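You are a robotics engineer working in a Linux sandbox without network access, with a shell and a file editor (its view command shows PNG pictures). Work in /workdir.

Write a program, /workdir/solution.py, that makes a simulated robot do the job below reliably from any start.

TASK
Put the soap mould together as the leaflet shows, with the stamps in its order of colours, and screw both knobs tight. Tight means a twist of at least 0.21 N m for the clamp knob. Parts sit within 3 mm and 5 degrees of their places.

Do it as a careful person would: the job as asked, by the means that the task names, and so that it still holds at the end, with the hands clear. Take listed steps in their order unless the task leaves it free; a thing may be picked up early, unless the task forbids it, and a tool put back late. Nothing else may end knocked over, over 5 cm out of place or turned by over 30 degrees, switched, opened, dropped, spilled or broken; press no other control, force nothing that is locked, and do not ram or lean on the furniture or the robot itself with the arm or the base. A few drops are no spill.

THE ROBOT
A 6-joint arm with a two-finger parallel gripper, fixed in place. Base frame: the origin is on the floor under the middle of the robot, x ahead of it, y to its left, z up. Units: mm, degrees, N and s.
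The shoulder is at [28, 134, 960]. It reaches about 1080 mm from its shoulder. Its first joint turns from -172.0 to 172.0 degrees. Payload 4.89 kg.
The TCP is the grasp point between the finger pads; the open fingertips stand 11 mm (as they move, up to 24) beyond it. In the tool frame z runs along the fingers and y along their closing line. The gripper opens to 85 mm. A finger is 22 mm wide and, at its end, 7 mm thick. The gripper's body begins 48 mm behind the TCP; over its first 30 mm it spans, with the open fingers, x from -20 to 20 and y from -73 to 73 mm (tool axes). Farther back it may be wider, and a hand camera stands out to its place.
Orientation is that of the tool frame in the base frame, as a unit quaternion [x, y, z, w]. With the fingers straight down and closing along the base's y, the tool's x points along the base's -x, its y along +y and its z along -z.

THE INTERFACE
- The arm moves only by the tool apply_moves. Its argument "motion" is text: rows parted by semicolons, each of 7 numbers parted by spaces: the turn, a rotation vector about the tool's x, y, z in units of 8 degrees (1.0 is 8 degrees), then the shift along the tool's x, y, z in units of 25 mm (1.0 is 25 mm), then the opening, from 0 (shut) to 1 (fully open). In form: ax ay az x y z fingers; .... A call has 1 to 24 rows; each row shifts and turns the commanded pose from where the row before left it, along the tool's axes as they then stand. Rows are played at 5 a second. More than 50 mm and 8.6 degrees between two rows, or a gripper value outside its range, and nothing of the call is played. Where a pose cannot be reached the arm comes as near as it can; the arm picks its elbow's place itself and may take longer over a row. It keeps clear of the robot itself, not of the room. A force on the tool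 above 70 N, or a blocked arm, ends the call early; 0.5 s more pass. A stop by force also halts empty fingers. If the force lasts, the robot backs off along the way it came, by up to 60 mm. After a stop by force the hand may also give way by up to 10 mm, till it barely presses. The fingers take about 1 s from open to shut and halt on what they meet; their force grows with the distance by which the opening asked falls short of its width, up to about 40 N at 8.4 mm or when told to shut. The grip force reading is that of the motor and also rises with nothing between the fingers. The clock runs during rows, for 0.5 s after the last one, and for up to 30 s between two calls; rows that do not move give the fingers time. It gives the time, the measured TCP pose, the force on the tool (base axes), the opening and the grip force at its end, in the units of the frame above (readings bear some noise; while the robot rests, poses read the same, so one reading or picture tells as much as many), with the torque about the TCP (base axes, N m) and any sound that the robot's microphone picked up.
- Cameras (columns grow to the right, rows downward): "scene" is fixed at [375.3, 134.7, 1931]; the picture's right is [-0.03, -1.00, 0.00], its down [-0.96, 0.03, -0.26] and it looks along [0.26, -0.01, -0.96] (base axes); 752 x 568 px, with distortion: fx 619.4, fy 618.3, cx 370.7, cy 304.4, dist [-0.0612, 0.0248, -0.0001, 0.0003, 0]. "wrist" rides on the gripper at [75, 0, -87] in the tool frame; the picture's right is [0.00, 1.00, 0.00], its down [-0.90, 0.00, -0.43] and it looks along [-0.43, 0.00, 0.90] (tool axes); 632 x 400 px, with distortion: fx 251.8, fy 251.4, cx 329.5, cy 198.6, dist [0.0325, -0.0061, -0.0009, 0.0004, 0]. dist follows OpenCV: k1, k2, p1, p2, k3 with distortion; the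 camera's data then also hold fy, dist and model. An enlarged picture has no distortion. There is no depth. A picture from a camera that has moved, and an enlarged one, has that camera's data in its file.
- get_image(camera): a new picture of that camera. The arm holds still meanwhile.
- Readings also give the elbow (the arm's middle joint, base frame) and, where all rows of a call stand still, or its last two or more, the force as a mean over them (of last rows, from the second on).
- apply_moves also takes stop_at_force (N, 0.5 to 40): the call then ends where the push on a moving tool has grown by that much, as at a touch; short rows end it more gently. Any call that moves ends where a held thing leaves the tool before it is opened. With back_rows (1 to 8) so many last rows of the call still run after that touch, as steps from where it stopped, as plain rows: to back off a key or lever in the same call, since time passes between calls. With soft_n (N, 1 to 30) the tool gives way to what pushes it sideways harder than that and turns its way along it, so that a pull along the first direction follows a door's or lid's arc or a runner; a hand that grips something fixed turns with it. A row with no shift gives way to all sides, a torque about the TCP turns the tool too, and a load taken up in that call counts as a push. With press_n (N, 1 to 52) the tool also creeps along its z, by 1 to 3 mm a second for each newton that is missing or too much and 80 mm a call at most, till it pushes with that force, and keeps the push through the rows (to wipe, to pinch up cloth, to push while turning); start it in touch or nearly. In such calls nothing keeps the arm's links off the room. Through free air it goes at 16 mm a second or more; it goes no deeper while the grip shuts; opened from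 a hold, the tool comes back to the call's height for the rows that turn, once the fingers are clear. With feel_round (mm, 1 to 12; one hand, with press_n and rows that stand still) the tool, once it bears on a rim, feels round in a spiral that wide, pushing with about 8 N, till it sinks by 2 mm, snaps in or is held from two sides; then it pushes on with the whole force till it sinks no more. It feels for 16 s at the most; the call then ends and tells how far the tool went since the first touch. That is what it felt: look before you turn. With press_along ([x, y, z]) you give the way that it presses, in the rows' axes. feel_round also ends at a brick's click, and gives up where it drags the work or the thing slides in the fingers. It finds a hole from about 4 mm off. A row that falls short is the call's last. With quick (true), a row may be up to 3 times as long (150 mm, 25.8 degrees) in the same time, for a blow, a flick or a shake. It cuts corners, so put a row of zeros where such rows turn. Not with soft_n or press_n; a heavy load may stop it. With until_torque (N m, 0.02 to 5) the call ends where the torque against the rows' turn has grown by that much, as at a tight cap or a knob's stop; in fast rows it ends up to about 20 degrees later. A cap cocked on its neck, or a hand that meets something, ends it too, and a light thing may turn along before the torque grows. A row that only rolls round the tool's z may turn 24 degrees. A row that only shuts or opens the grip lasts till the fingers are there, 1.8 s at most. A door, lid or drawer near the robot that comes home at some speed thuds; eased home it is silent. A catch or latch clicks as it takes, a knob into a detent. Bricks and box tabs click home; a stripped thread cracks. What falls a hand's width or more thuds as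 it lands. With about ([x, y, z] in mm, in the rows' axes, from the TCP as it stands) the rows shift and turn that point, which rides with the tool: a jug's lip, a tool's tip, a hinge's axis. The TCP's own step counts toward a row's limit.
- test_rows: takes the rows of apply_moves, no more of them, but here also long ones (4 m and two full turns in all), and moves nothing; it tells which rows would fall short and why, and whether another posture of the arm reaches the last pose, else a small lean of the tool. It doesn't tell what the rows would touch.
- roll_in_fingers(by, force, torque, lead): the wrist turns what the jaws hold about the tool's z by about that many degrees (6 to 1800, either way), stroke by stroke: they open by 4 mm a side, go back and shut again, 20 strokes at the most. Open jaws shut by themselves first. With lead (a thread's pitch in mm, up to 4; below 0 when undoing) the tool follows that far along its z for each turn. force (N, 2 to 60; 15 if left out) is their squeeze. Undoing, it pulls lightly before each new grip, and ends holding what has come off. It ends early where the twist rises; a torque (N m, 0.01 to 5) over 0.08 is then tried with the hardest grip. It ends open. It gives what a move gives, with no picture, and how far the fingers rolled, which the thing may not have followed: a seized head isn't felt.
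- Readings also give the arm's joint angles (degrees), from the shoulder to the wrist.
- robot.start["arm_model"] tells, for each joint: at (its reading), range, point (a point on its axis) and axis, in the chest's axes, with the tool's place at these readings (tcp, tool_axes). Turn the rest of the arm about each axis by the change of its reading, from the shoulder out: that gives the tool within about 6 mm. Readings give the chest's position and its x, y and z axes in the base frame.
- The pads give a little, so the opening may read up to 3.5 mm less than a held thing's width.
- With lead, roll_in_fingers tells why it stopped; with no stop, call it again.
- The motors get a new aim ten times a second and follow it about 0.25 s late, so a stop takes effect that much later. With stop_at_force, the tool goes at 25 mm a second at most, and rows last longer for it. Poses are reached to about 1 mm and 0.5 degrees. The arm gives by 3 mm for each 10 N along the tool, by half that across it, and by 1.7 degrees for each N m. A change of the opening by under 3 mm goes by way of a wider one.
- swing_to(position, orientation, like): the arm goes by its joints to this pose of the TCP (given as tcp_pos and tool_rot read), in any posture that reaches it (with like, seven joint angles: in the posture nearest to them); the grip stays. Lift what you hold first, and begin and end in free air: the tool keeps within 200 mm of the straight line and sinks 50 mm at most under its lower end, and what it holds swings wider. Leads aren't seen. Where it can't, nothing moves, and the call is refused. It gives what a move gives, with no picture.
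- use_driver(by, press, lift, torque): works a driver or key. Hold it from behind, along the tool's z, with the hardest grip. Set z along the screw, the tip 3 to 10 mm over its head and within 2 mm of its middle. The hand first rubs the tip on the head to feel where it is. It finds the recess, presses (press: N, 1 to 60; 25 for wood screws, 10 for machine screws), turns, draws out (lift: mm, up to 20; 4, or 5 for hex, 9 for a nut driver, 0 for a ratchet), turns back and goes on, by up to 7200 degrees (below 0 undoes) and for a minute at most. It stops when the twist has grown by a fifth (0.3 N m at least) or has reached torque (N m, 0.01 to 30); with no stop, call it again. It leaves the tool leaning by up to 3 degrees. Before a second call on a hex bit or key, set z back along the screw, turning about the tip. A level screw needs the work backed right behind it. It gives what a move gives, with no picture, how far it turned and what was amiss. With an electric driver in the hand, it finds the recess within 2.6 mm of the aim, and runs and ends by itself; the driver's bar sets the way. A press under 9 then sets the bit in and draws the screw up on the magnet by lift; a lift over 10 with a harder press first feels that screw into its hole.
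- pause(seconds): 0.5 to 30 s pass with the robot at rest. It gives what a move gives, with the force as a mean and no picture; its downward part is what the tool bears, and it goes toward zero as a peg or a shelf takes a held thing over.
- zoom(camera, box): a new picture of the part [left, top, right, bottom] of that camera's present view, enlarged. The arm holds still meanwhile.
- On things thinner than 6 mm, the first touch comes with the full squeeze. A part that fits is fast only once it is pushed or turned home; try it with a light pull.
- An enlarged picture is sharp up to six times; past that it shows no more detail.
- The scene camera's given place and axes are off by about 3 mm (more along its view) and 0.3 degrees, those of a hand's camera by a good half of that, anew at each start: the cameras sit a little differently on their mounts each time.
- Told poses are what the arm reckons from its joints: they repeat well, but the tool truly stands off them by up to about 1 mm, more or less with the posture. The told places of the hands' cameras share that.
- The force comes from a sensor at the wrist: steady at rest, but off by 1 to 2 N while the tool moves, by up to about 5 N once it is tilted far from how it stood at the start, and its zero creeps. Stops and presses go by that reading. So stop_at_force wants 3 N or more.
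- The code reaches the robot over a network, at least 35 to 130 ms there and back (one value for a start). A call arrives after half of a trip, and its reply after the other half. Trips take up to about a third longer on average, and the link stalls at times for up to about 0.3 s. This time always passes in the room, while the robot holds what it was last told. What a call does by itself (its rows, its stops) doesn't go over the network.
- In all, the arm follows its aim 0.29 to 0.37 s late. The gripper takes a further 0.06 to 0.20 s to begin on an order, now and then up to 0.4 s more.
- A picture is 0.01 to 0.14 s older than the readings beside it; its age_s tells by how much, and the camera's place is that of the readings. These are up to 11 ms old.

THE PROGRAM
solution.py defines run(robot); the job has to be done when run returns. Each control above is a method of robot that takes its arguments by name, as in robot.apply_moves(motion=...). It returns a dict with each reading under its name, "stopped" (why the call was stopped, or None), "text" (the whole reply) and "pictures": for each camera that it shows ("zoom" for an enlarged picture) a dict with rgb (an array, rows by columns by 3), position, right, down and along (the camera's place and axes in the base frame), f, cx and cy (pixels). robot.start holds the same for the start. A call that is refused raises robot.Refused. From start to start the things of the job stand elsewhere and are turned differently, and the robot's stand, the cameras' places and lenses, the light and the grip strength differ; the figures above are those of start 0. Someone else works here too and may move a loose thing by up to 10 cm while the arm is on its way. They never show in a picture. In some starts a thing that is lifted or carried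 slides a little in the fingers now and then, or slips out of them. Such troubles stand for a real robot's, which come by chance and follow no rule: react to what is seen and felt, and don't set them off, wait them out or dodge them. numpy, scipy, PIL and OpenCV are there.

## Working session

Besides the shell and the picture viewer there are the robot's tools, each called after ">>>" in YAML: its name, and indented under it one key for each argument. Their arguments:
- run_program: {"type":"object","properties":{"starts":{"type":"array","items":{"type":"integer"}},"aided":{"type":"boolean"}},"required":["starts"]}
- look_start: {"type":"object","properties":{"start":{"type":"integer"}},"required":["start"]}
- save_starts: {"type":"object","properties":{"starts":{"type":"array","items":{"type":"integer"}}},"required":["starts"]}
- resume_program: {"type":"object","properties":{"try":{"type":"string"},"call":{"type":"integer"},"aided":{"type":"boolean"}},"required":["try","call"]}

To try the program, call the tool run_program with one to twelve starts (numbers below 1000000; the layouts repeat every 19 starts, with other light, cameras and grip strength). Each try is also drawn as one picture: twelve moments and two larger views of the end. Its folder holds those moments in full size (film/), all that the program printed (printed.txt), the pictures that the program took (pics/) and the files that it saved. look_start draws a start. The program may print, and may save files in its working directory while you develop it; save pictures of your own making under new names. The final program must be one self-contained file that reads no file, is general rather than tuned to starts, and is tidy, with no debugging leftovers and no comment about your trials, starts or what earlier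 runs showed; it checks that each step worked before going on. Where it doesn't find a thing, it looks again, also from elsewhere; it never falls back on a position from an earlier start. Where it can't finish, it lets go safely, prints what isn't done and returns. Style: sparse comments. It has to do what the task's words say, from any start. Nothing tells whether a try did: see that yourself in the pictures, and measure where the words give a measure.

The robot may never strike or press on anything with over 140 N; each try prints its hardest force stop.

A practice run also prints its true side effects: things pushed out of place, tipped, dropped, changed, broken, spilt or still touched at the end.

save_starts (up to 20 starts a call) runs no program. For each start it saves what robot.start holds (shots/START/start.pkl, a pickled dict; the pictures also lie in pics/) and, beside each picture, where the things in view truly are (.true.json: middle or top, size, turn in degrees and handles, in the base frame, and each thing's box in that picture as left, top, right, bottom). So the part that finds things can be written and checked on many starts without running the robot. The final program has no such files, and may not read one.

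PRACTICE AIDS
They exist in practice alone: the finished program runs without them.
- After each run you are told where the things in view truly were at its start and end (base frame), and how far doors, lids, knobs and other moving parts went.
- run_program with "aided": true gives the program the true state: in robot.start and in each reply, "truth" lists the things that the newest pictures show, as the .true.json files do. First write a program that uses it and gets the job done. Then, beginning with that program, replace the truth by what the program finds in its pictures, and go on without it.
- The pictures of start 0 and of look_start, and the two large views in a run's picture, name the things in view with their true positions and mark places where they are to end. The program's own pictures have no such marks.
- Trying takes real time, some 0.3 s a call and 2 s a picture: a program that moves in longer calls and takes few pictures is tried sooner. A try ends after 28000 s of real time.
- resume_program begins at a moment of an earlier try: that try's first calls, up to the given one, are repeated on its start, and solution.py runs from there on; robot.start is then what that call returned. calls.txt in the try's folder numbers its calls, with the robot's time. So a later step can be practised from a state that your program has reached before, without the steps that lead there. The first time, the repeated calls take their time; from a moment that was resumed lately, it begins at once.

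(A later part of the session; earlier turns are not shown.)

```bash
cd /workdir; sed 's/  move [0-9.]*s//; s/None \[\]//' runs/005_start0/printed.txt | awk '{ if (NF>12) print $1,$2,$3,$4,$5,$6,$7,$8,$15,$16; else print }'
```

```text
go [ 600  125 1000] [0. 1. 0. 0.]
1.7 [600.4, 125.2, 999.9] [0.0, 1.0, 0.001, -0.001] 85.1 0.1
go [700 125 950] [0. 1. 0. 0.]
3.1 [699.7, 125.2, 949.8] [0.0, 1.0, 0.0, -0.001] 85.1 0.1
step 0.1
4.0 [699.9, 124.8, 950.0] [0.0, 1.0, 0.0, 0.001] 85.1 0.1
4.9 [699.9, 124.9, 950.0] [0.0, 1.0, 0.0, 0.001] 85.1 0.1
5.9 [699.9, 124.8, 950.0] [0.0, 1.0, 0.0, 0.001] 85.1 0.1
6.8 [699.9, 124.9, 950.0] [0.0, 1.0, 0.0, 0.001] 85.1 0.0
7.8 [699.9, 124.9, 950.0] [0.0, 1.0, 0.0, 0.001] 85.1 0.1
8.7 [699.9, 124.8, 950.0] [0.0, 1.0, 0.0, 0.001] 85.1 0.1
9.6 [699.9, 124.8, 950.0] [0.0, 1.0, 0.0, 0.001] 85.1 0.0
10.6 [699.9, 124.8, 950.0] [0.0, 1.0, 0.0, 0.001] 85.1 0.0
11.5 [699.9, 124.9, 950.0] [0.0, 1.0, 0.0, 0.001] 85.1 0.1
12.4 [699.9, 124.8, 950.0] [0.0, 1.0, 0.0, 0.001] 85.1 0.1
13.4 [699.9, 124.8, 950.0] [0.0, 1.0, 0.0, 0.001] 85.1 0.1
14.3 [699.9, 124.9, 950.0] [0.0, 1.0, 0.0, 0.001] 85.1 0.0
15.2 [699.9, 124.9, 950.0] [0.0, 1.0, 0.0, 0.001] 85.1 0.1
16.2 [699.9, 124.8, 950.0] [0.0, 1.0, 0.0, 0.001] 85.1 0.0
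17.1 [699.9, 124.8, 950.0] [0.0, 1.0, 0.0, 0.001] 85.1 0.1
18.0 [699.9, 124.8, 950.0] [0.0, 1.0, 0.0, 0.001] 85.1 0.2
step 0.3
18.9 [699.9, 124.9, 950.0] [0.0, 1.0, 0.0, 0.001] 85.1 0.0
19.9 [699.0, 124.8, 949.9] [0.0, 1.0, 0.0, 0.001] 85.1 0.0
20.8 [699.0, 124.8, 949.9] [0.0, 1.0, 0.0, 0.001] 85.1 0.0
21.7 [699.0, 124.8, 949.9] [0.0, 1.0, 0.0, 0.001] 85.1 0.0
22.7 [699.0, 124.8, 949.9] [0.0, 1.0, 0.0, 0.001] 85.1 0.1
23.6 [699.0, 124.8, 949.9] [0.0, 1.0, 0.0, 0.001] 85.1 0.1
24.5 [699.0, 124.8, 949.9] [0.0, 1.0, 0.0, 0.001] 85.1 0.1
25.5 [700.0, 124.8, 950.0] [0.0, 1.0, 0.0, 0.001] 85.1 0.0
26.4 [700.0, 124.8, 950.0] [0.0, 1.0, 0.0, 0.001] 85.1 0.2
27.3 [699.9, 125.8, 950.1] [0.0, 1.0, 0.0, 0.001] 85.1 0.0
28.2 [699.9, 125.8, 950.1] [0.0, 1.0, 0.0, 0.001] 85.1 0.1
29.2 [699.9, 125.8, 950.1] [0.0, 1.0, 0.0, 0.001] 85.1 0.0
30.1 [699.9, 125.8, 950.1] [0.0, 1.0, 0.0, 0.001] 85.1 0.2
31.0 [699.9, 125.8, 950.1] [0.0, 1.0, 0.0, 0.001] 85.1 0.2
32.0 [699.9, 125.8, 950.1] [0.0, 1.0, 0.0, 0.001] 85.1 0.1
32.9 [699.8, 124.6, 950.1] [0.0, 1.0, 0.0, 0.001] 85.1 0.1
step 0.5
33.8 [698.8, 124.9, 950.2] [0.0, 1.0, 0.0, 0.001] 85.1 0.1
34.8 [698.8, 124.9, 950.1] [0.0, 1.0, 0.0, 0.001] 85.1 0.0
35.7 [697.9, 124.8, 950.2] [0.0, 1.0, 0.0, 0.001] 85.1 0.0
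36.6 [697.9, 124.8, 950.2] [0.0, 1.0, 0.0, 0.001] 85.1 0.0
37.5 [697.9, 124.8, 950.2] [0.0, 1.0, 0.0, 0.001] 85.1 0.0
38.5 [699.1, 124.8, 950.1] [0.0, 1.0, 0.0, 0.001] 85.1 0.1
39.4 [699.1, 124.8, 950.1] [0.0, 1.0, 0.0, 0.001] 85.1 0.0
40.3 [699.9, 124.7, 950.0] [0.0, 1.0, 0.0, 0.001] 85.1 0.0
41.2 [700.0, 125.7, 950.0] [0.0, 1.0, 0.0, 0.001] 85.1 0.0
42.2 [700.0, 125.7, 950.0] [0.0, 1.0, 0.0, 0.001] 85.1 0.0
43.1 [700.1, 126.6, 950.0] [0.0, 1.0, 0.0, 0.001] 85.1 0.1
44.0 [700.1, 126.6, 950.0] [0.0, 1.0, 0.0, 0.001] 85.1 0.1
45.0 [700.1, 126.6, 949.9] [0.0, 1.0, 0.0, 0.001] 85.1 0.0
45.9 [700.1, 125.9, 950.3] [0.0, 1.0, 0.0, 0.001] 85.1 0.1
46.9 [700.1, 126.0, 950.3] [0.0, 1.0, 0.0, 0.001] 85.1 0.0
47.8 [700.0, 124.8, 950.1] [0.0, 1.0, 0.0, 0.001] 85.1 0.0
step 1
48.7 [698.8, 125.1, 950.1] [0.0, 1.0, 0.0, 0.001] 85.1 0.1
49.6 [697.9, 124.7, 950.2] [0.0, 1.0, 0.0, 0.001] 85.1 0.0
50.6 [696.8, 124.6, 950.4] [0.0, 1.0, 0.0, 0.001] 85.1 0.1
51.5 [696.0, 125.0, 950.2] [0.0, 1.0, 0.0, 0.001] 85.1 0.2
52.4 [696.9, 124.9, 950.4] [0.0, 1.0, 0.0, 0.001] 85.1 0.1
53.3 [698.0, 124.8, 950.3] [0.0, 1.0, 0.0, 0.001] 85.1 0.1
54.3 [698.8, 124.6, 950.5] [0.0, 1.0, 0.0, 0.001] 85.1 0.0
55.2 [700.1, 124.8, 950.3] [0.0, 1.0, 0.0, 0.0] 85.1 0.1
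56.1 [700.0, 125.7, 950.2] [0.0, 1.0, 0.0, 0.001] 85.1 0.1
57.1 [700.1, 126.8, 950.2] [0.0, 1.0, 0.0, 0.001] 85.1 0.1
58.0 [700.1, 127.8, 950.4] [0.0, 1.0, 0.0, 0.001] 85.1 0.1
58.9 [700.1, 128.8, 950.2] [0.0, 1.0, 0.0, 0.001] 85.1 0.1
59.8 [700.0, 127.8, 950.3] [0.0, 1.0, 0.0, 0.001] 85.1 0.1
60.8 [699.9, 126.8, 950.4] [0.0, 1.0, 0.0, 0.001] 85.1 0.0
61.7 [700.1, 125.5, 950.3] [0.0, 1.0, 0.0, 0.001] 85.1 0.0
62.6 [700.1, 124.6, 950.3] [0.0, 1.0, 0.0, 0.001] 85.1 0.1
step 2
63.6 [697.9, 125.1, 950.3] [0.0, 1.0, 0.0, 0.001] 85.1 0.0
64.6 [695.7, 125.1, 950.5] [0.0, 1.0, 0.0, 0.001] 85.1 0.0
65.5 [693.7, 125.2, 950.3] [0.0, 1.0, 0.0, 0.001] 85.1 0.1
66.4 [691.9, 125.2, 950.5] [0.0, 1.0, 0.0, 0.001] 85.1 0.1
67.4 [693.9, 125.0, 950.4] [0.0, 1.0, 0.0, 0.0] 85.1 0.2
68.3 [696.0, 125.0, 950.5] [0.0, 1.0, 0.0, 0.001] 85.1 0.0
69.2 [698.0, 125.1, 950.9] [0.0, 1.0, 0.0, 0.001] 85.1 0.0
70.1 [699.9, 124.9, 950.5] [0.0, 1.0, 0.0, 0.0] 85.1 0.2
71.1 [700.2, 127.0, 950.6] [0.0, 1.0, 0.0, 0.001] 85.1 0.1
72.0 [700.2, 129.0, 950.4] [0.0, 1.0, 0.0, 0.001] 85.1 0.0
72.9 [700.2, 131.2, 950.4] [0.0, 1.0, 0.0, 0.001] 85.1 0.0
73.9 [699.9, 133.1, 950.4] [0.0, 1.0, 0.0, 0.001] 85.1 0.0
74.8 [700.2, 131.0, 950.2] [0.0, 1.0, 0.0, 0.001] 85.1 0.0
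75.7 [700.1, 129.0, 950.3] [0.0, 1.0, 0.0, 0.001] 85.1 0.0
76.7 [700.1, 126.9, 950.4] [0.0, 1.0, 0.0, 0.001] 85.1 0.1
77.6 [700.0, 124.9, 950.5] [0.0, 1.0, 0.0, 0.001] 85.1 0.0
yaw
78.5 [700.0, 124.9, 950.5] [0.0, 1.0, 0.0, 0.001] 85.1 0.0
[-0.8, 24.7, 0.0, 88.5, 113.2, 90.0, -0.8]
79.5 [700.0, 124.9, 950.5] [0.0, 1.0, 0.0, 0.001] 85.1 0.0
[-0.8, 24.7, 0.0, 88.4, 113.2, 90.0, -0.8]
80.4 [700.0, 124.9, 950.5] [0.0, 1.0, 0.0, 0.001] 85.1 0.1
[-0.8, 24.7, 0.0, 88.5, 113.2, 90.0, -0.8]
81.3 [700.0, 124.9, 950.5] [0.0, 1.0, 0.0, 0.001] 85.1 0.1
[-0.8, 24.7, 0.0, 88.5, 113.2, 90.0, -0.8]
82.2 [700.0, 124.9, 950.5] [0.0, 1.0, 0.0, 0.001] 85.1 0.1
[-0.8, 24.7, 0.0, 88.4, 113.2, 90.0, -0.8]
83.2 [700.0, 124.9, 950.5] [0.0, 1.0, 0.0, 0.001] 85.1 0.1
[-0.8, 24.7, 0.0, 88.5, 113.2, 90.0, -0.8]
84.1 [700.0, 124.9, 950.5] [0.0, 1.0, 0.0, 0.001] 85.1 0.1
[-0.8, 24.7, 0.0, 88.5, 113.2, 90.0, -0.8]
85.0 [700.0, 124.9, 950.5] [0.004, 1.0, 0.0, 0.001] 85.1 0.0
[-0.8, 24.7, 0.0, 88.4, 113.2, 90.0, -0.3]
85.9 [700.0, 124.9, 950.5] [0.009, 1.0, 0.0, 0.001] 85.1 0.1
[-0.8, 24.7, 0.0, 88.4, 113.2, 90.0, 0.2]
86.9 [700.0, 124.9, 950.5] [0.004, 1.0, 0.0, 0.001] 85.1 0.1
[-0.8, 24.7, 0.0, 88.4, 113.2, 90.0, -0.3]
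87.8 [700.0, 124.9, 950.5] [0.004, 1.0, 0.0, 0.001] 85.1 0.1
[-0.8, 24.7, 0.0, 88.4, 113.2, 90.0, -0.3]
88.7 [700.0, 124.9, 950.5] [0.0, 1.0, 0.0, 0.001] 85.1 0.0
[-0.8, 24.7, 0.0, 88.4, 113.2, 90.0, -0.8]
89.6 [700.0, 124.9, 950.5] [0.009, 1.0, 0.0, 0.001] 85.1 0.1
[-0.8, 24.7, 0.0, 88.4, 113.2, 90.0, 0.2]
90.6 [700.0, 124.9, 950.5] [0.018, 1.0, 0.0, 0.001] 85.1 0.0
[-0.8, 24.7, 0.0, 88.4, 113.2, 90.0, 1.2]
91.5 [700.0, 124.9, 950.5] [0.027, 1.0, 0.0, 0.001] 85.1 0.0
[-0.8, 24.7, 0.0, 88.4, 113.2, 90.0, 2.3]
92.4 [700.1, 124.9, 950.6] [0.017, 1.0, 0.0, 0.001] 85.1 0.1
[-0.8, 24.7, 0.0, 88.4, 113.2, 90.0, 1.2]
93.3 [700.1, 124.9, 950.6] [0.009, 1.0, 0.0, 0.001] 85.1 0.0
[-0.8, 24.7, 0.0, 88.4, 113.2, 90.0, 0.3]
94.3 [700.1, 124.9, 950.6] [0.0, 1.0, 0.0, 0.001] 85.1 0.0
[-0.8, 24.7, 0.0, 88.4, 113.2, 90.0, -0.8]
force-limited steps
95.4 [699.8, 124.9, 939.8] [0.001, 1.0, 0.0, 0.0] 85.1 0.1
96.5 [699.8, 124.9, 930.4] [0.001, 1.0, 0.0, 0.001] 85.1 0.0
97.7 [700.0, 124.8, 920.0] [0.001, 1.0, 0.0, 0.0] 85.1 0.1
98.8 [699.7, 125.0, 910.1] [0.001, 1.0, 0.0, 0.0] 85.1 0.0
99.9 [699.9, 124.8, 900.6] [0.001, 1.0, 0.0, 0.001] 85.1 0.0
101.0 [699.9, 124.9, 889.8] [0.001, 1.0, 0.0, 0.0] 85.1 0.1
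zero rows
102.3 [699.9, 124.9, 889.9] [0.001, 1.0, 0.0, 0.001] 85.1 0.1
103.7 [699.9, 124.9, 889.9] [0.001, 1.0, 0.0, 0.001] 85.1 0.1
105.0 [699.9, 124.9, 889.9] [0.001, 1.0, 0.0, 0.001] 85.1 0.0
grip
106.3 [699.9, 124.9, 889.9] [0.001, 1.0, 0.0, 0.001] 68.3 0.0
107.5 [699.9, 124.9, 889.9] [0.001, 1.0, 0.0, 0.001] 51.2 0.1
108.6 [699.9, 124.9, 889.9] [0.001, 1.0, 0.0, 0.001] 42.3 0.1
109.9 [699.9, 124.9, 889.9] [0.001, 1.0, 0.0, 0.001] 34.4 0.1
111.2 [699.9, 124.9, 889.9] [0.001, 1.0, 0.0, 0.001] 25.2 0.1
112.4 [699.9, 124.9, 889.9] [0.001, 1.0, 0.0, 0.001] 17.1 0.2
113.5 [699.9, 124.9, 889.9] [0.001, 1.0, 0.0, 0.001] 8.4 0.1
115.2 [700.0, 124.9, 889.9] [0.001, 1.0, 0.0, 0.001] 5.3 0.1
116.8 [699.9, 124.9, 889.9] [0.001, 1.0, 0.0, 0.001] 0.0 31.2
```

```bash
cd /workdir; cat > dev/ex_head.py <<'E'
import time, pickle
import numpy as np, cv2
from scipy.spatial.transform import Rotation as Rot
def down(yaw, pitch=0):
    c,s=np.cos(np.radians(yaw)),np.sin(np.radians(yaw))
    R=np.array([[c,s,0],[s,-c,0],[0,0,-1.]])
    return R@Rot.from_euler('y',pitch,degrees=True).as_matrix()
CAMP=np.array([75,0,-87.])
class Arm:
    def __init__(s,robot):
        s.r=robot; s.take(robot.start); s.g=1.0; s.sync(); s.pics=[]; s.cam=robot.start['pictures']['wrist']
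    def sync(s): s.cp=s.p.copy(); s.cR=s.R.copy()
    def take(s,d):
        s.d=d; s.p=np.array(d['tcp_pos'],float); s.R=Rot.from_quat(d['tool_rot']).as_matrix(); return d
    def rows(s,p,R,g,step=45,ang=8,n=None):
        p0,R0=s.cp,s.cR
        rv=Rot.from_matrix(R0.T@R).as_rotvec()
        n=n or max(1,int(np.ceil(max(np.linalg.norm(p-p0)/step,np.degrees(np.linalg.norm(rv))/ang))))
        out=[];Rc=R0
        for i in range(n):
            d=Rc.T@(p-p0)/n
            out.append(list(np.degrees(rv)/n/8)+list(d/25)+[g]); Rc=Rc@Rot.from_rotvec(rv/n).as_matrix()
        s.cp,s.cR=p,R
        return out
    def play(s,rows,**k):
        for i in range(0,len(rows),24):
            d=s.take(s.r.apply_moves(motion='; '.join(' '.join('%.5f'%v for v in r) for r in rows[i:i+24]),**k))
            print('  ',d['clock'],d['tcp_pos'],d['tool_rot'],d['contact_force'],d['moment'],d['gripper_width'],d['gripper_force'],d['stopped'],[ (k,v) for k,v in d.items() if k not in ('stopped','text','clock','tcp_pos','tool_rot','contact_force','moment','gripper_width','gripper_force','joint angles','elbow','chest position','chest axes','pictures','truth','joints allow a turn about the tool\'s z of')])
            if d['stopped']: s.sync(); break
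        return d
    def go(s,p,R=None,g=None,step=45,n=None,**k):
        if g is not None: s.g=g
        R=s.cR if R is None else R
        p=s.cp if p is None else np.array(p,float)
        print('go',np.round(p,1),np.round(Rot.from_matrix(R).as_quat(),3),k)
        return s.play(s.rows(p,R,s.g,step,n=n),**k)
    def zoom(s,P,z,tag=''):
        q=s.R.T@(np.array(P,float)-s.p)-CAMP
        al=np.array([-0.43,0,0.9028]);dn=np.array([-0.9028,0,-0.43])
        u=s.cam['cx']+251.8*q[1]/(q@al); v=s.cam['cy']+251.8*(q@dn)/(q@al)
        w,h=632/z/2,400/z/2
        u=np.clip(u,w,632-w);v=np.clip(v,h,400-h)
        r=s.r.zoom(camera='wrist',box=[u-w,v-h,u+w,v+h])
        p=dict(r['pictures']['zoom']); p.update(tag=tag,tcp=s.p,R=s.R,joints=s.d['joint angles']); s.pics.append(p); return p
    def look(s,P,yaw,pitch,dist,z,tag='',off=0):
        R=down(yaw,pitch); al=R@np.array([-np.sin(np.radians(25.5+off)),0,np.cos(np.radians(25.5+off))])
        s.go(np.array(P)-al*dist-R@CAMP,R)
        return s.zoom(P,z,tag)
    def save(s): pickle.dump(s.pics,open('pics.pkl','wb'))
E
cat dev/ex_head.py > solution.py; cat >> solution.py <<'E'
def run(robot):
    a=Arm(robot)
    a.go([600,125,1000],down(180))
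    B=np.array([805,125,770.])
    for yaw in (180,100,180,260):
        a.look(B,yaw,0,300,2,'base',off=-10)
        for dy in (-90,-30,30,90):
            a.zoom(B+[0,dy,0],4,'pegs')
        a.zoom(B+[0,141,30],4,'stud');a.zoom(B+[0,-141,30],4,'stud')
        for dx in (-78,78):
            for dy in (-150,150):
                a.zoom(B+[dx,dy,0],5,'corner')
    a.go([650,125,1000],down(180))
    for P,z in (([615,125,790],1.5),([755,480,780],1.5),([853,543,780],3),([815,-225,760],2),([601,-173,755],6),([737,-75,760],6)):
        for yaw,pitch in ((180,15),(180,-15),(110,-10),(250,-10)):
            a.look(P,yaw,pitch,260,z,'part',off=-5)
        a.go([650,P[1],1000],down(180))
    a.save()
E
```

```text
(no output)
```

>>> run_program:
  starts: [0]

```text
start 0: the program ran to its end; ended at 98 s after 104 calls; force stops 0; side effects: none; picture: runs/006_start0/film.png
truly, at the start (base frame, mm): mould side middle [689.0, 108.0, 771.0], turned 89.0 degrees; mould end middle [726.0, 628.0, 765.0], turned 55.0 degrees; clamp bar middle [815.0, -225.0, 759.0], turned -90.0 degrees; mould side middle [615.0, 125.0, 771.0], turned -90.0 degrees; mould end middle [853.0, 543.0, 769.0], turned 94.0 degrees; clamp bar middle [900.0, -338.0, 751.0], turned 134.0 degrees; long divider middle [755.0, 427.0, 769.0], turned 0.0 degrees; short divider middle [755.0, 466.0, 769.0], turned 0.0 degrees; short divider middle [755.0, 505.0, 769.0], turned 0.0 degrees; short divider middle [755.0, 544.0, 769.0], turned 0.0 degrees; flower stamp middle [801.0, -147.0, 755.0], turned 61.0 degrees; star stamp middle [651.0, -426.0, 746.0], turned -119.0 degrees; ring stamp middle [579.0, -259.0, 755.0], turned -43.0 degrees; pearl stamp middle [1020.0, -183.0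, 746.0], turned -11.0 degrees; ring stamp middle [601.0, -173.0, 755.0], turned 128.0 degrees; pearl stamp middle [720.0, -399.0, 746.0], turned -21.0 degrees
truly, at the end (base frame, mm): mould side middle [689.0, 108.0, 771.0], turned 89.0 degrees; mould end middle [726.0, 628.0, 765.0], turned 55.0 degrees; clamp bar middle [815.0, -225.0, 759.0], turned -90.0 degrees; mould side middle [615.0, 125.0, 771.0], turned -90.0 degrees; mould end middle [853.0, 543.0, 769.0], turned 94.0 degrees; clamp bar middle [900.0, -338.0, 751.0], turned 134.0 degrees; long divider middle [755.0, 427.0, 769.0], turned 0.0 degrees; short divider middle [755.0, 466.0, 769.0], turned 0.0 degrees; short divider middle [755.0, 505.0, 769.0], turned 0.0 degrees; short divider middle [755.0, 544.0, 769.0], turned 0.0 degrees; flower stamp middle [801.0, -147.0, 755.0], turned 61.0 degrees; star stamp middle [651.0, -426.0, 746.0], turned -119.0 degrees; ring stamp middle [579.0, -259.0, 755.0], turned -43.0 degrees; pearl stamp middle [1020.0, -183.0, 746.0], turned -11.0 degrees; ring stamp middle [601.0, -173.0, 755.0], turned 128.0 degrees; pearl stamp middle [720.0, -399.0, 746.0], turned -21.0 degrees
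.  -225.   915.4] [ 0.     0.991  0.    -0.131] {}
   61.6 [732.7, -281.8, 937.1] [0.004, 0.998, 0.002, -0.062] [0.0, 0.1, -0.1] [-0.02, -0.01, -0.01] 85.1 0.0 None []
go [ 759. -225.  907.] [ 0.     0.991 -0.     0.131] {}
   63.2 [653.5, -280.9, 918.7] [0.004, 0.98, 0.003, 0.199] [1.3, -0.6, 0.6] [0.1, 0.18, 0.05] 85.1 0.1 None []
go [ 800.3 -184.6  911.4] [ 0.571  0.816 -0.05   0.071] {}
   65.8 [694.0, -240.7, 928.5] [0.574, 0.809, -0.01, 0.128] [0.5, 0.2, -0.2] [-0.04, 0.04, -0.01] 85.1 0.2 None []
go [ 800.3 -265.4  911.4] [-0.571  0.816  0.05   0.071] {}
   70.2 [693.4, -321.3, 928.2] [-0.572, 0.81, 0.013, 0.131] [1.1, -0.6, 0.7] [0.08, 0.17, 0.04] 85.1 0.1 None []
go [ 650. -225. 1000.] [0. 1. 0. 0.] {}
   72.8 [532.3, -280.6, 994.8] [0.003, 0.998, 0.001, 0.07] [0.5, -0.4, 0.1] [0.08, 0.08, 0.02] 85.1 0.0 None []
go [ 626.  -173.   910.4] [ 0.     0.991  0.    -0.131] {}
   74.1 [521.6, -228.6, 902.8] [0.003, 0.998, 0.002, -0.059] [0.1, -0.2, -0.1] [0.03, 0.03, 0.01] 85.1 0.1 None []
go [ 545. -173.  902.] [ 0.     0.991 -0.     0.131] {}
   75.7 [443.1, -227.6, 883.4] [0.001, 0.98, 0.001, 0.201] [1.5, -0.5, 1.0] [0.08, 0.23, 0.03] 85.1 0.0 None []
go [ 586.3 -132.6  906.4] [ 0.571  0.816 -0.05   0.071] {}
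   78.3 [483.1, -188.3, 893.3] [0.576, 0.807, -0.01, 0.129] [0.5, 0.1, 0.2] [-0.01, 0.05, 0.0] 85.1 0.0 None []
go [ 586.3 -213.4  906.4] [-0.571  0.816  0.05   0.071] {}
   82.6 [483.4, -268.2, 893.2] [-0.571, 0.81, 0.011, 0.132] [1.0, -0.4, 1.0] [0.05, 0.18, 0.03] 85.1 0.0 None []
go [ 650. -173. 1000.] [0. 1. 0. 0.] {}
   85.2 [532.4, -229.0, 995.3] [0.001, 0.997, 0.002, 0.072] [0.6, -0.5, 0.0] [0.08, 0.07, 0.0] 85.1 0.0 None []
go [762.  -75.  915.4] [ 0.     0.991  0.    -0.131] {}
   86.8 [656.4, -130.8, 927.8] [0.002, 0.998, 0.001, -0.062] [-0.5, 0.1, 0.1] [0.0, -0.09, -0.01] 85.1 0.2 None []
go [681. -75. 907.] [ 0.     0.991 -0.     0.131] {}
   88.3 [577.0, -130.5, 907.7] [0.001, 0.98, 0.003, 0.2] [1.9, -0.1, 0.7] [0.03, 0.27, 0.03] 85.1 0.0 None []
go [722.3 -34.6 911.4] [ 0.571  0.816 -0.05   0.071] {}
   91.0 [617.8, -90.3, 918.1] [0.576, 0.807, -0.008, 0.129] [0.5, -0.5, -0.2] [0.07, 0.05, 0.02] 85.1 0.1 None []
go [ 722.3 -115.4  911.4] [-0.571  0.816  0.05   0.071] {}
   95.3 [617.7, -171.5, 917.8] [-0.572, 0.809, 0.012, 0.132] [1.1, -0.7, 0.8] [0.09, 0.18, 0.05] 85.1 0.1 None []
go [ 650.  -75. 1000.] [0. 1. 0. 0.] {}
   97.9 [532.7, -130.7, 995.8] [0.004, 0.997, 0.002, 0.071] [1.0, 0.0, 0.2] [0.02, 0.14, -0.01] 85.1 0.1 None []
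```

```bash
cd /workdir; head -40 runs/006_start0/printed.txt | cut -c1-420; ls runs/006_start0
```

```text
go [ 600.  125. 1000.] [0. 1. 0. 0.] {}
   1.7 [600.4, 125.2, 999.9] [0.0, 1.0, 0.001, -0.001] [0.2, 0.1, 0.6] [-0.02, 0.02, 0.0] 85.1 0.1 None []
go [799.8 125.  972.1] [0. 1. 0. 0.] {}
   3.5 [800.1, 125.3, 971.6] [0.0, 1.0, 0.0, -0.001] [-0.4, 0.7, -0.2] [-0.09, -0.06, 0.01] 85.1 0.1 None []
go [804.1 130.1 972.1] [0.643 0.766 0.    0.   ] {}
   6.8 [804.0, 130.6, 971.6] [0.642, 0.767, -0.002, -0.001] [0.0, -0.4, 0.6] [0.06, 0.0, 0.01] 85.1 0.0 None []
go [799.8 125.  972.1] [0. 1. 0. 0.] {}
   10.2 [799.8, 125.7, 971.9] [0.0, 1.0, 0.0, 0.001] [-0.1, 0.2, 0.0] [-0.01, 0.0, 0.0] 85.1 0.0 None []
go [804.1 119.9 972.1] [-0.643  0.766  0.     0.   ] {}
   13.8 [804.0, 119.9, 972.1] [-0.644, 0.765, 0.002, 0.001] [0.2, -0.1, -0.3] [0.02, 0.03, -0.01] 85.1 0.1 None []
go [ 650.  125. 1000.] [0. 1. 0. 0.] {}
   17.5 [650.1, 125.6, 999.1] [-0.001, 1.0, 0.0, -0.002] [0.0, 0.4, 0.0] [-0.05, 0.01, 0.0] 85.1 0.1 None []
go [640.  125.  945.4] [ 0.     0.991  0.    -0.131] {}
   18.6 [640.5, 125.9, 944.7] [-0.002, 0.991, 0.001, -0.13] [-1.0, 0.2, 0.1] [-0.03, -0.15, 0.0] 85.1 0.0 None []
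go [559. 125. 937.] [ 0.     0.991 -0.     0.131] {}
   20.4 [559.4, 125.3, 936.8] [-0.002, 0.991, -0.001, 0.131] [1.5, -0.4, 0.4] [0.07, 0.21, 0.02] 85.1 0.1 None []
go [600.3 165.4 941.4] [ 0.571  0.816 -0.05   0.071] {}
   23.0 [600.8, 166.1, 940.9] [0.572, 0.816, -0.049, 0.072] [-0.5, 0.4, 0.0] [-0.06, -0.09, 0.02] 85.1 0.2 None []
go [600.3  84.6 941.4] [-0.571  0.816  0.05   0.071] {}
   27.4 [600.7, 85.2, 941.0] [-0.572, 0.816, 0.049, 0.073] [0.4, -0.1, 0.5] [0.02, 0.06, 0.0] 85.1 0.1 None []
go [ 650.  125. 1000.] [0. 1. 0. 0.] {}
   29.9 [650.4, 125.2, 999.4] [0.001, 1.0, 0.0, -0.001] [-0.3, 0.5, 0.3] [-0.07, -0.05, 0.0] 85.1 0.0 None []
go [780.  480.  935.4] [ 0.     0.991  0.    -0.131] {}
   32.8 [769.6, 451.2, 939.9] [0.0, 0.993, 0.002, -0.118] [-0.9, 0.2, -0.2] [-0.02, -0.13, 0.0] 85.1 0.1 None [('out of reach, approached as far as the arm can', 'row 9 (row 9: joint 3 at its end (1 is at the shoulder); short by 31.0 mm and 1.0 degrees)')]
go [699. 480. 927.] [ 0.     0.991 -0.     0.131] {}
   34.5 [688.7, 451.0, 929.8] [0.001, 0.99, 0.0, 0.142] [0.6, -0.2, 0.6] [0.04, 0.1, 0.01] 85.1 0.1 None []
go [740.3 520.4 931.4] [ 0.571  0.816 -0.05   0.071] {}
   37.1 [729.8, 491.9, 934.8] [0.574, 0.814, -0.042, 0.082] [-0.3, 0.1, 0.1] [-0.02, -0.05, 0.03] 85.1 0.1 None []
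go [740.3 439.6 931.4] [-0.571  0.816  0.05   0.071] {}
   41.5 [729.6, 411.0, 934.7] [-0.57, 0.816, 0.043, 0.084] [0.3, -0.2, 0.2] [0.03, 0.05, 0.01] 85.1 0.0 None []
go [ 650.  480. 1000.] [0. 1. 0. 0.] {}
   44.1 [638.1, 451.5, 1001.2] [0.0, 1.0, 0.001, 0.012] [0.3, -0.1, 0.0] [0.03, 0.04, 0.0] 85.1 0.0 None []
go [878.  543.  935.4] [ 0.     0.991  0.    -0.131] {}
   46.0 [769.9, 487.0, 966.3] [-0.001, 0.998, 0.003, -0.059] [-0.1, 0.1, 0.1] [0.0, -0.02, 0.0] 85.1 0.0 None [('out of reach, approached as far as the arm can', 'row 4 (row 4: joint 3 at its end (1 is at the shoulder); short by 22.0 mm and 2.0 degrees)')]
go [797. 543. 927.] [ 0.     0.991 -0.     0.131] {}
   47.7 [690.8, 487.3, 946.3] [0.001, 0.98, 0.003, 0.199] [1.4, -0.6, 0.5] [0.1, 0.2, 0.05] 85.1 0.1 None []
go [838.3 583.4 931.4] [ 0.571  0.816 -0.05   0.071] {}
   50.3 [730.9, 527.3, 956.9] [0.575, 0.808, -0.006, 0.128] [0.4, 0.3, -0.2] [-0.05, 0.03, 0.0] 85.1 0.2 None []
go [838.3 502.6 931.4] [-0.571  0.816  0.05   0.071] {}
   54.7 [731.5, 446.5, 956.1] [-0.573, 0.809, 0.01, 0.13] [0.8, -0.4, 0.6] [0.04, 0.13, 0.03] 85.1 0.0 None []
calls.txt
film
film.png
pics
pics.pkl
printed.txt
solution.py
```

```bash
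cd /workdir; cat > dev/vw.py <<'E'
import pickle,cv2,numpy as np
def sheet(ims,name,cols=2,size=None):
    ims=[cv2.resize(i,size or ims[0].shape[1::-1],interpolation=cv2.INTER_AREA) for i in ims]
    while len(ims)%cols: ims.append(ims[0]*0)
    cv2.imwrite('/workdir/v/'+name+'.png',np.vstack([np.hstack(ims[i:i+cols]) for i in range(0,len(ims),cols)])[:,:,::-1])
def proj(p,P):
    q=(np.asarray(P,float)-p['position'])@np.array([p['right'],p['down'],p['along']]).T
    return q[...,:2]/q[...,2:]*p['f']+[p['cx'],p['cy']]
E
python3 -c "
import sys; sys.path.insert(0,'dev')
from vw import *
P=pickle.load(open('runs/006_start0/pics.pkl','rb'))
print(len(P))
sheet([P[i]['rgb'] for i in (0,1,5,7,8,9,11,12,16)],'a',3,(632,400))
sheet([P[i]['rgb'] for i in (44,46,47,48,49,50,52,57,59,58,60,63)],'b',3,(632,400))
"
```

```text
68
```

View /workdir/v/a.png

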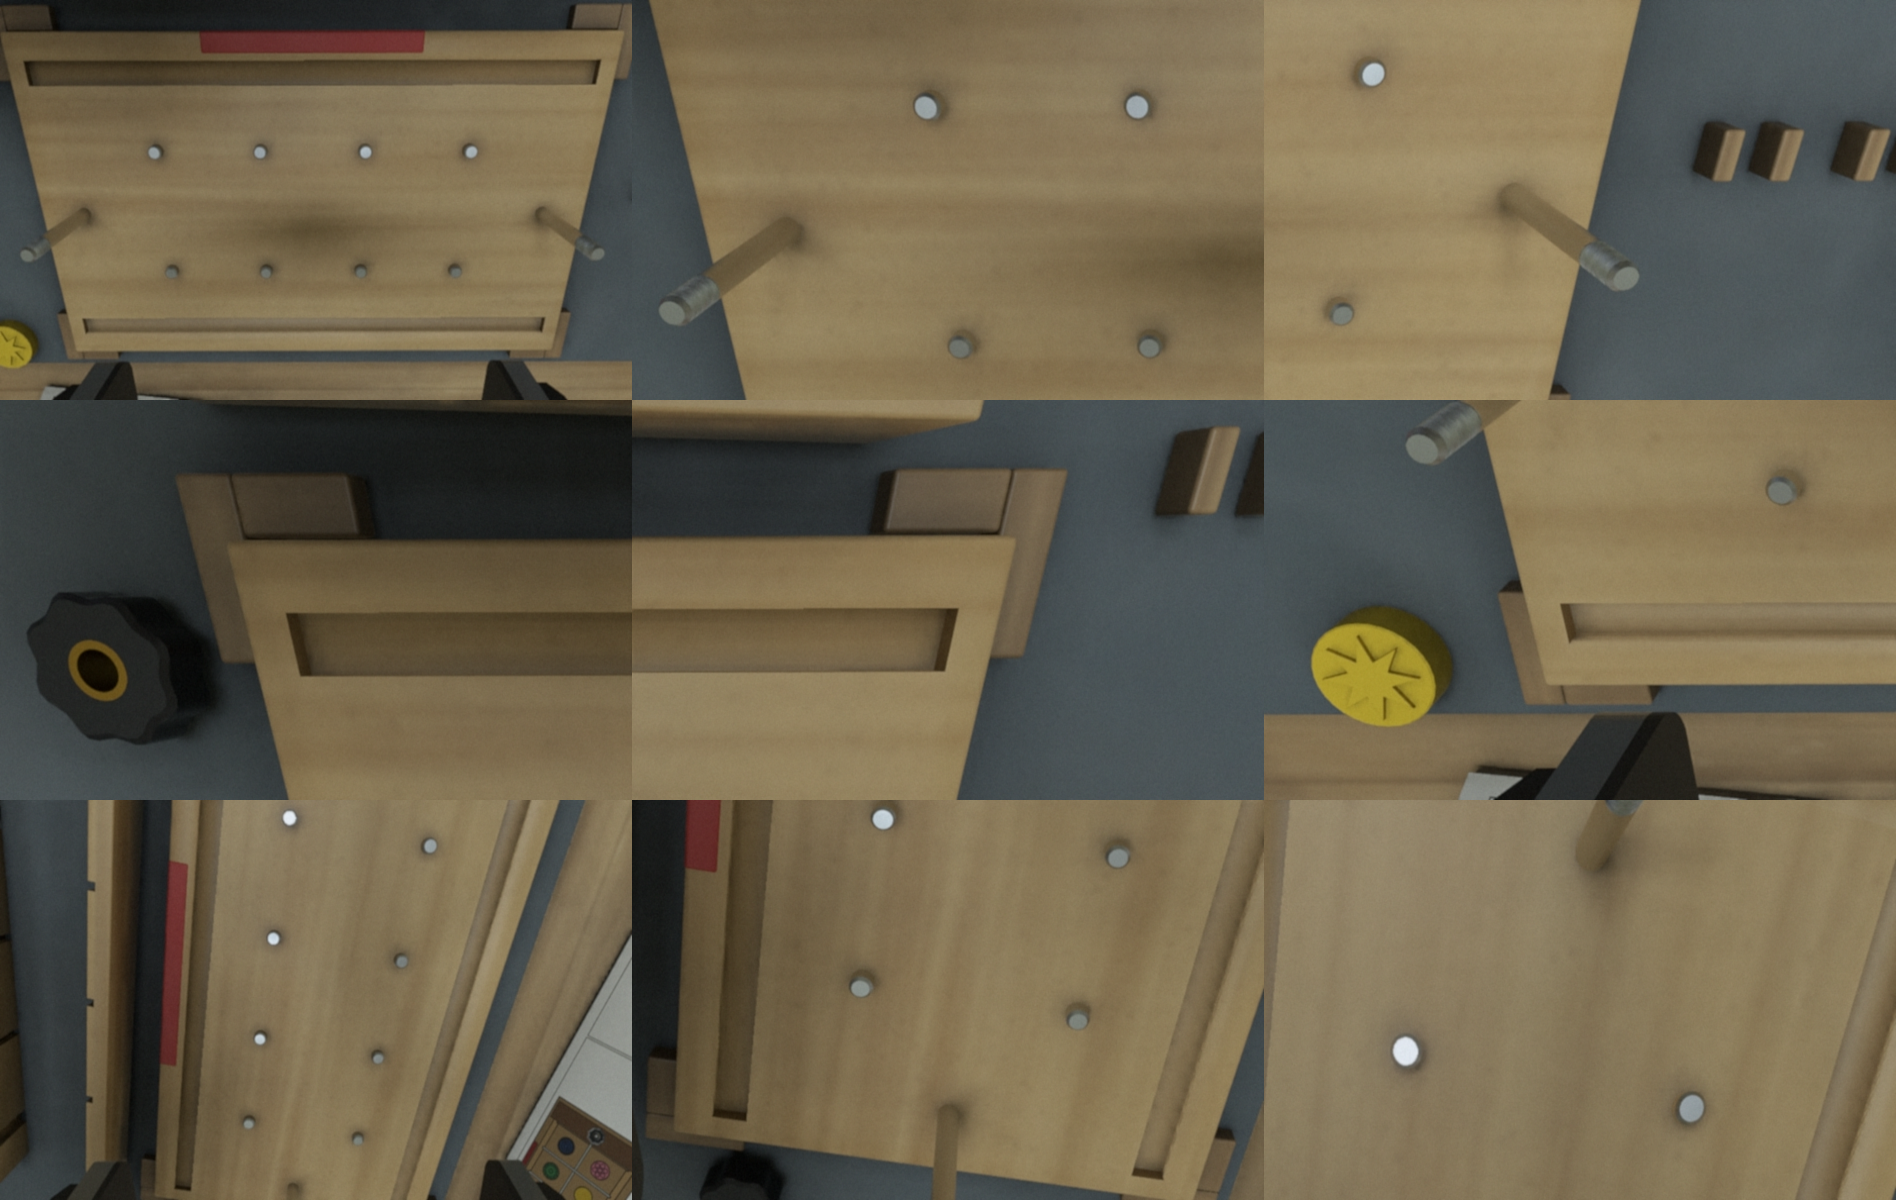

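View /workdir/v/b.png

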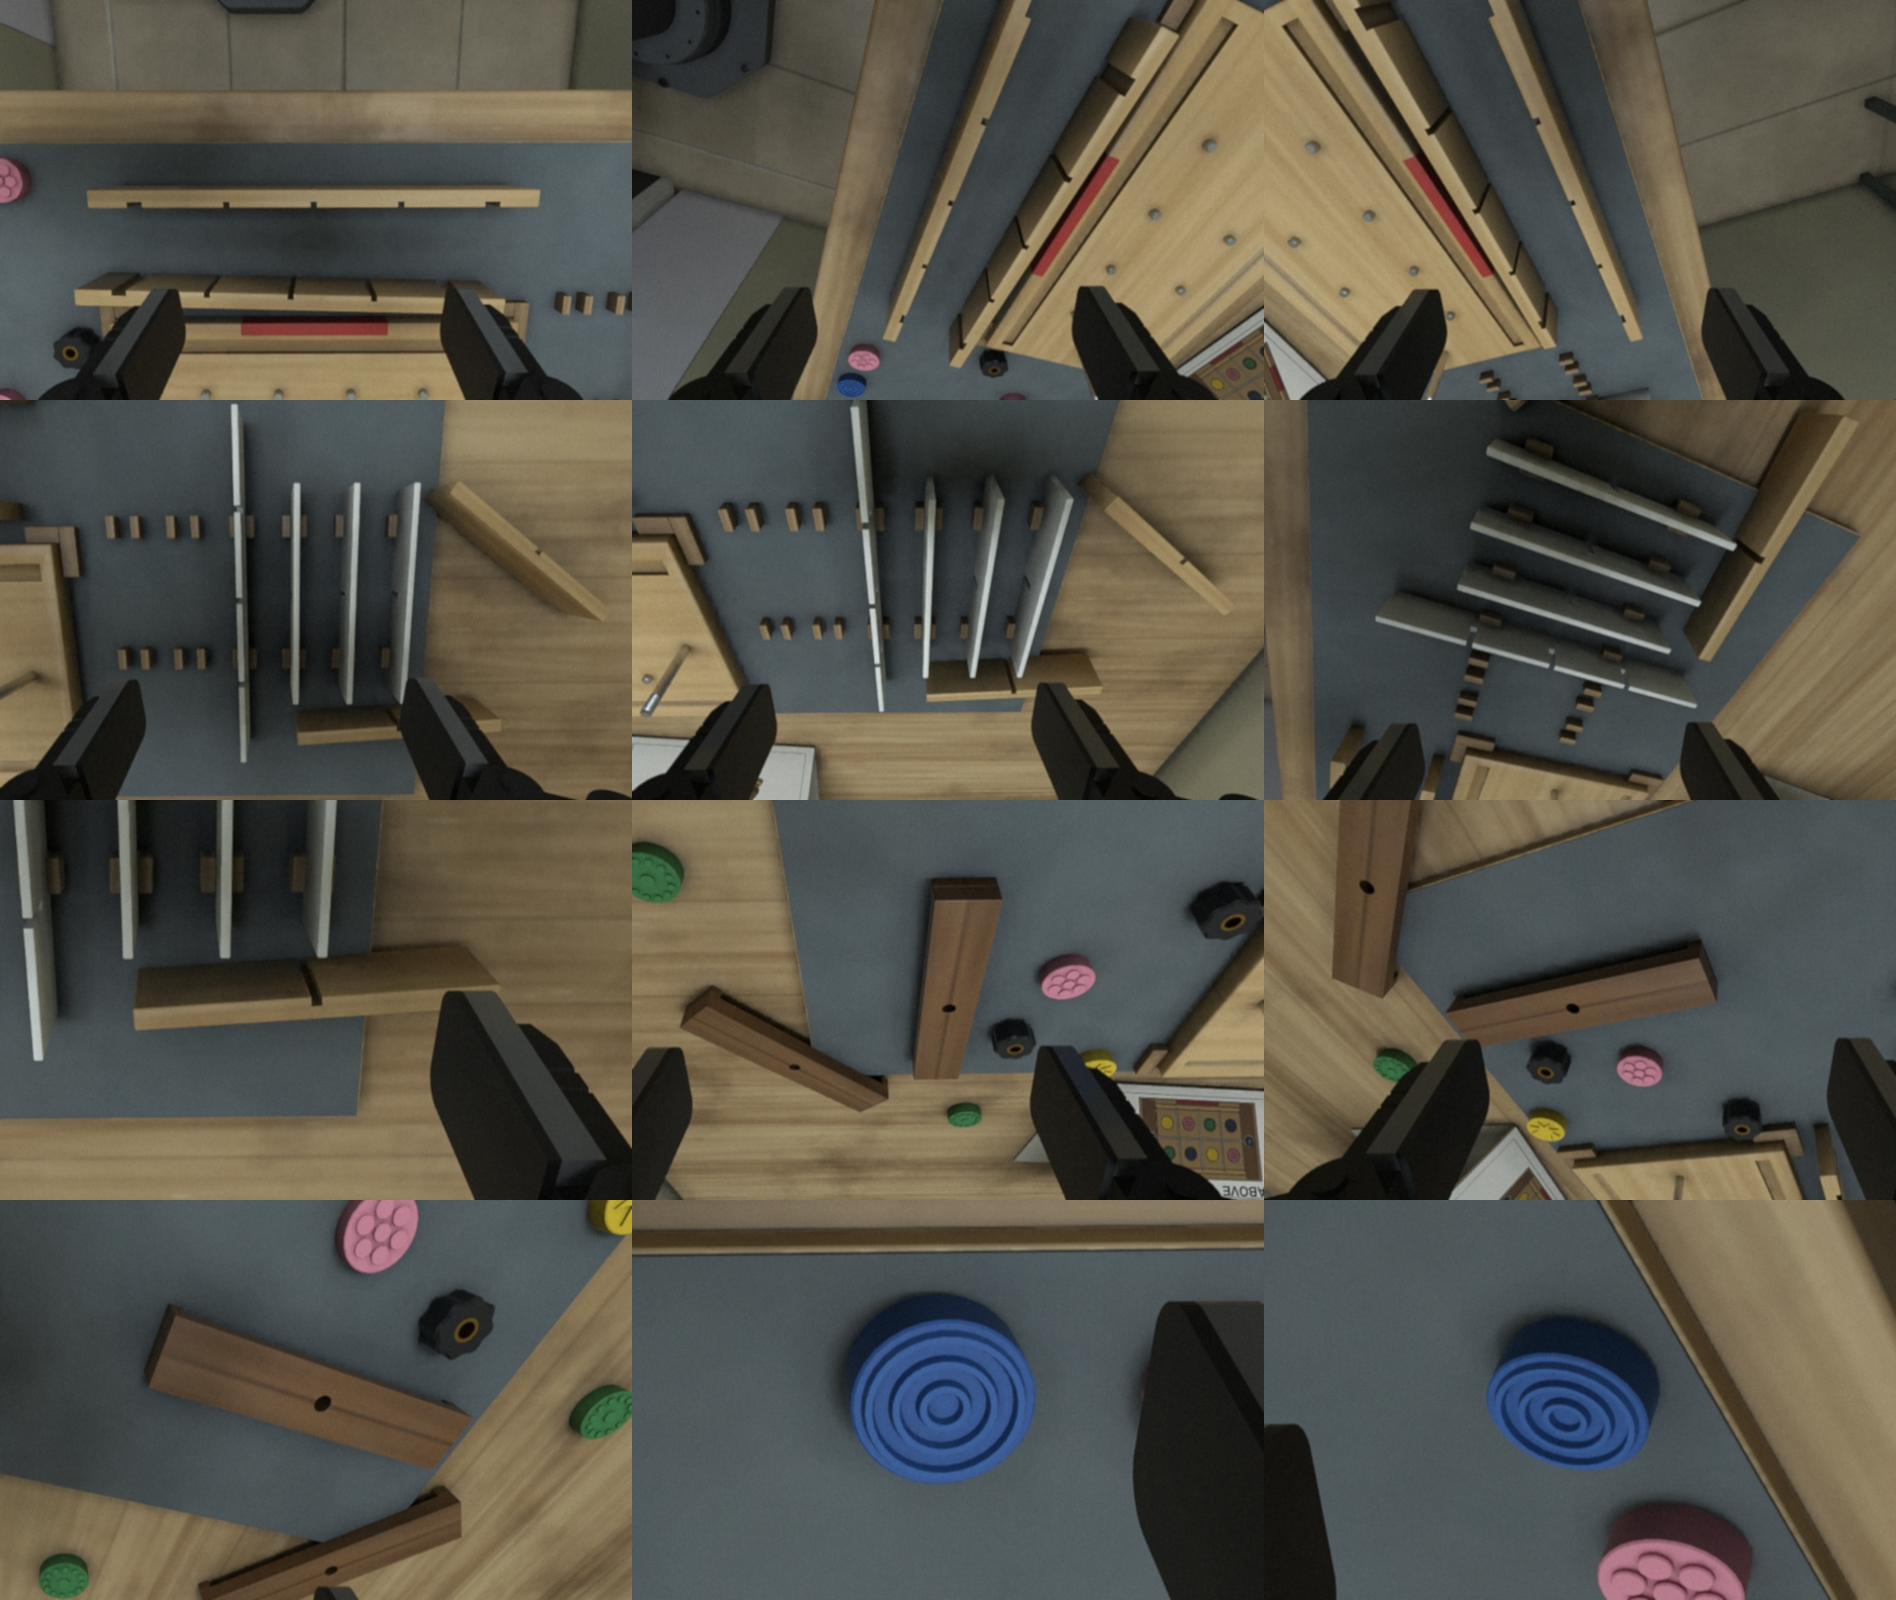

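```bash
cd /workdir; cat >> dev/vw.py <<'E'
def ortho(p,c,size,res,z,grid=10):
    xs=c[0]-(np.arange(int(size[0]/res))+.5)*res+size[0]/2; ys=c[1]-(np.arange(int(size[1]/res))+.5)*res+size[1]/2
    X,Y=np.meshgrid(xs,ys,indexing='ij'); uv=proj(p,np.dstack([X,Y,X*0+z])).astype(np.float32)
    im=cv2.remap(p['rgb'],uv[...,0],uv[...,1],cv2.INTER_CUBIC).copy()
    if grid:
        for x in range(int(xs.min()//grid+1)*grid,int(xs.max()),grid):
            r=int((xs[0]-x)/res); cv2.line(im,(0,r),(12,r),(255,255,0)); 
            if x%(2*grid)==0: cv2.putText(im,str(x),(14,r+4),0,.35,(255,255,0))
        for y in range(int(ys.min()//grid+1)*grid,int(ys.max()),grid):
            r=int((ys[0]-y)/res); cv2.line(im,(r,0),(r,12),(255,255,0)); 
            if y%(2*grid)==0: cv2.putText(im,str(y),(r-10,24),0,.35,(255,255,0))
    return im
def bp(p,u,v):
    d=np.array([(u-p['cx'])/p['f'],(v-p['cy'])/p['f'],1])@np.array([p['right'],p['down'],p['along']]); return d/np.linalg.norm(d)
def tri(*obs):
    A=np.zeros((3,3));b=np.zeros(3)
    for p,u,v in obs:
        d=bp(p,u,v);M=np.eye(3)-np.outer(d,d);A+=M;b+=M@p['position']
    return np.linalg.solve(A,b)
def onz(p,u,v,z):
    d=bp(p,u,v); return p['position']+d*(z-p['position'][2])/d[2]
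E
python3 -c "
import sys; sys.path.insert(0,'dev')
from vw import *
P=pickle.load(open('runs/006_start0/pics.pkl','rb'))
np.set_printoptions(precision=1,suppress=True)
print('peg',tri((P[0],260,152),(P[11],260,238),(P[12],883-632,19)))
print('peg',tri((P[0],154,152),(P[11],248,323),(P[12],861-632,187)))
print('corner',tri((P[7],228,143),(P[12],676-632,329)))
print('groove',tri((P[7],286,213),(P[12],713-632,317)))
for z in (764,767):
  print(onz(P[7],228,143,z),onz(P[7],286,213,z),onz(P[7],300,275,z),onz(P[8],1014-632,137,z),onz(P[8],958-632,208,z),onz(P[9],1548-1264,284,z),onz(P[9],1561-1264,203,z),onz(P[9],1569-1264,242,z))
  print(onz(P[0],200,32,z),onz(P[0],423,52,z),onz(P[0],85,215,z),onz(P[0],540,215,z))
print([onz(P[0],u,v,772) for u,v in ((154,152),(260,152),(365,152),(471,152),(172,271),(455,271))])
print([onz(P[0],u,v,z) for z in (825,835) for u,v in ((26,255),(598,254))])
"
```

```text
peg [777.   95.6 775.3]
peg [777.   36.9 776.6]
corner [718.1 -37.4 768.9]
groove [731.3 -27.7 771.2]
[718.7 -41.  764. ] [732.1 -32.3 764. ] [744.5 -32.3 764. ] [718.  287.2 764. ] [731.5 278.8 764. ] [914.2 -40.4 764. ] [888.5 -31.6 764. ] [900.7 -31.9 764. ]
[718.6  64.5 764. ] [728.2 182.4 764. ] [818.4 -15.7 764. ] [818.5 261.8 764. ]
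[718.8 -39.3 767. ] [732.1 -30.6 767. ] [744.3 -30.7 767. ] [718.  285.6 767. ] [731.5 277.2 767. ] [912.3 -38.7 767. ] [886.8 -30.  767. ] [898.9 -30.2 767. ]
[718.7  65.1 767. ] [728.2 181.8 767. ] [817.5 -14.3 767. ] [817.6 260.5 767. ]
[array([779.1,  34.2, 772. ]), array([779.2,  93.8, 772. ]), array([779.2, 152.9, 772. ]), array([779.2, 212.4, 772. ]), array([852.2,  35.3, 772. ]), array([852.3, 212. , 772. ])]
[array([820.1, -20.1, 825. ]), array([819.6, 266.6, 825. ]), array([816.1, -13.9, 835. ]), array([815.6, 260.6, 835. ])]
```

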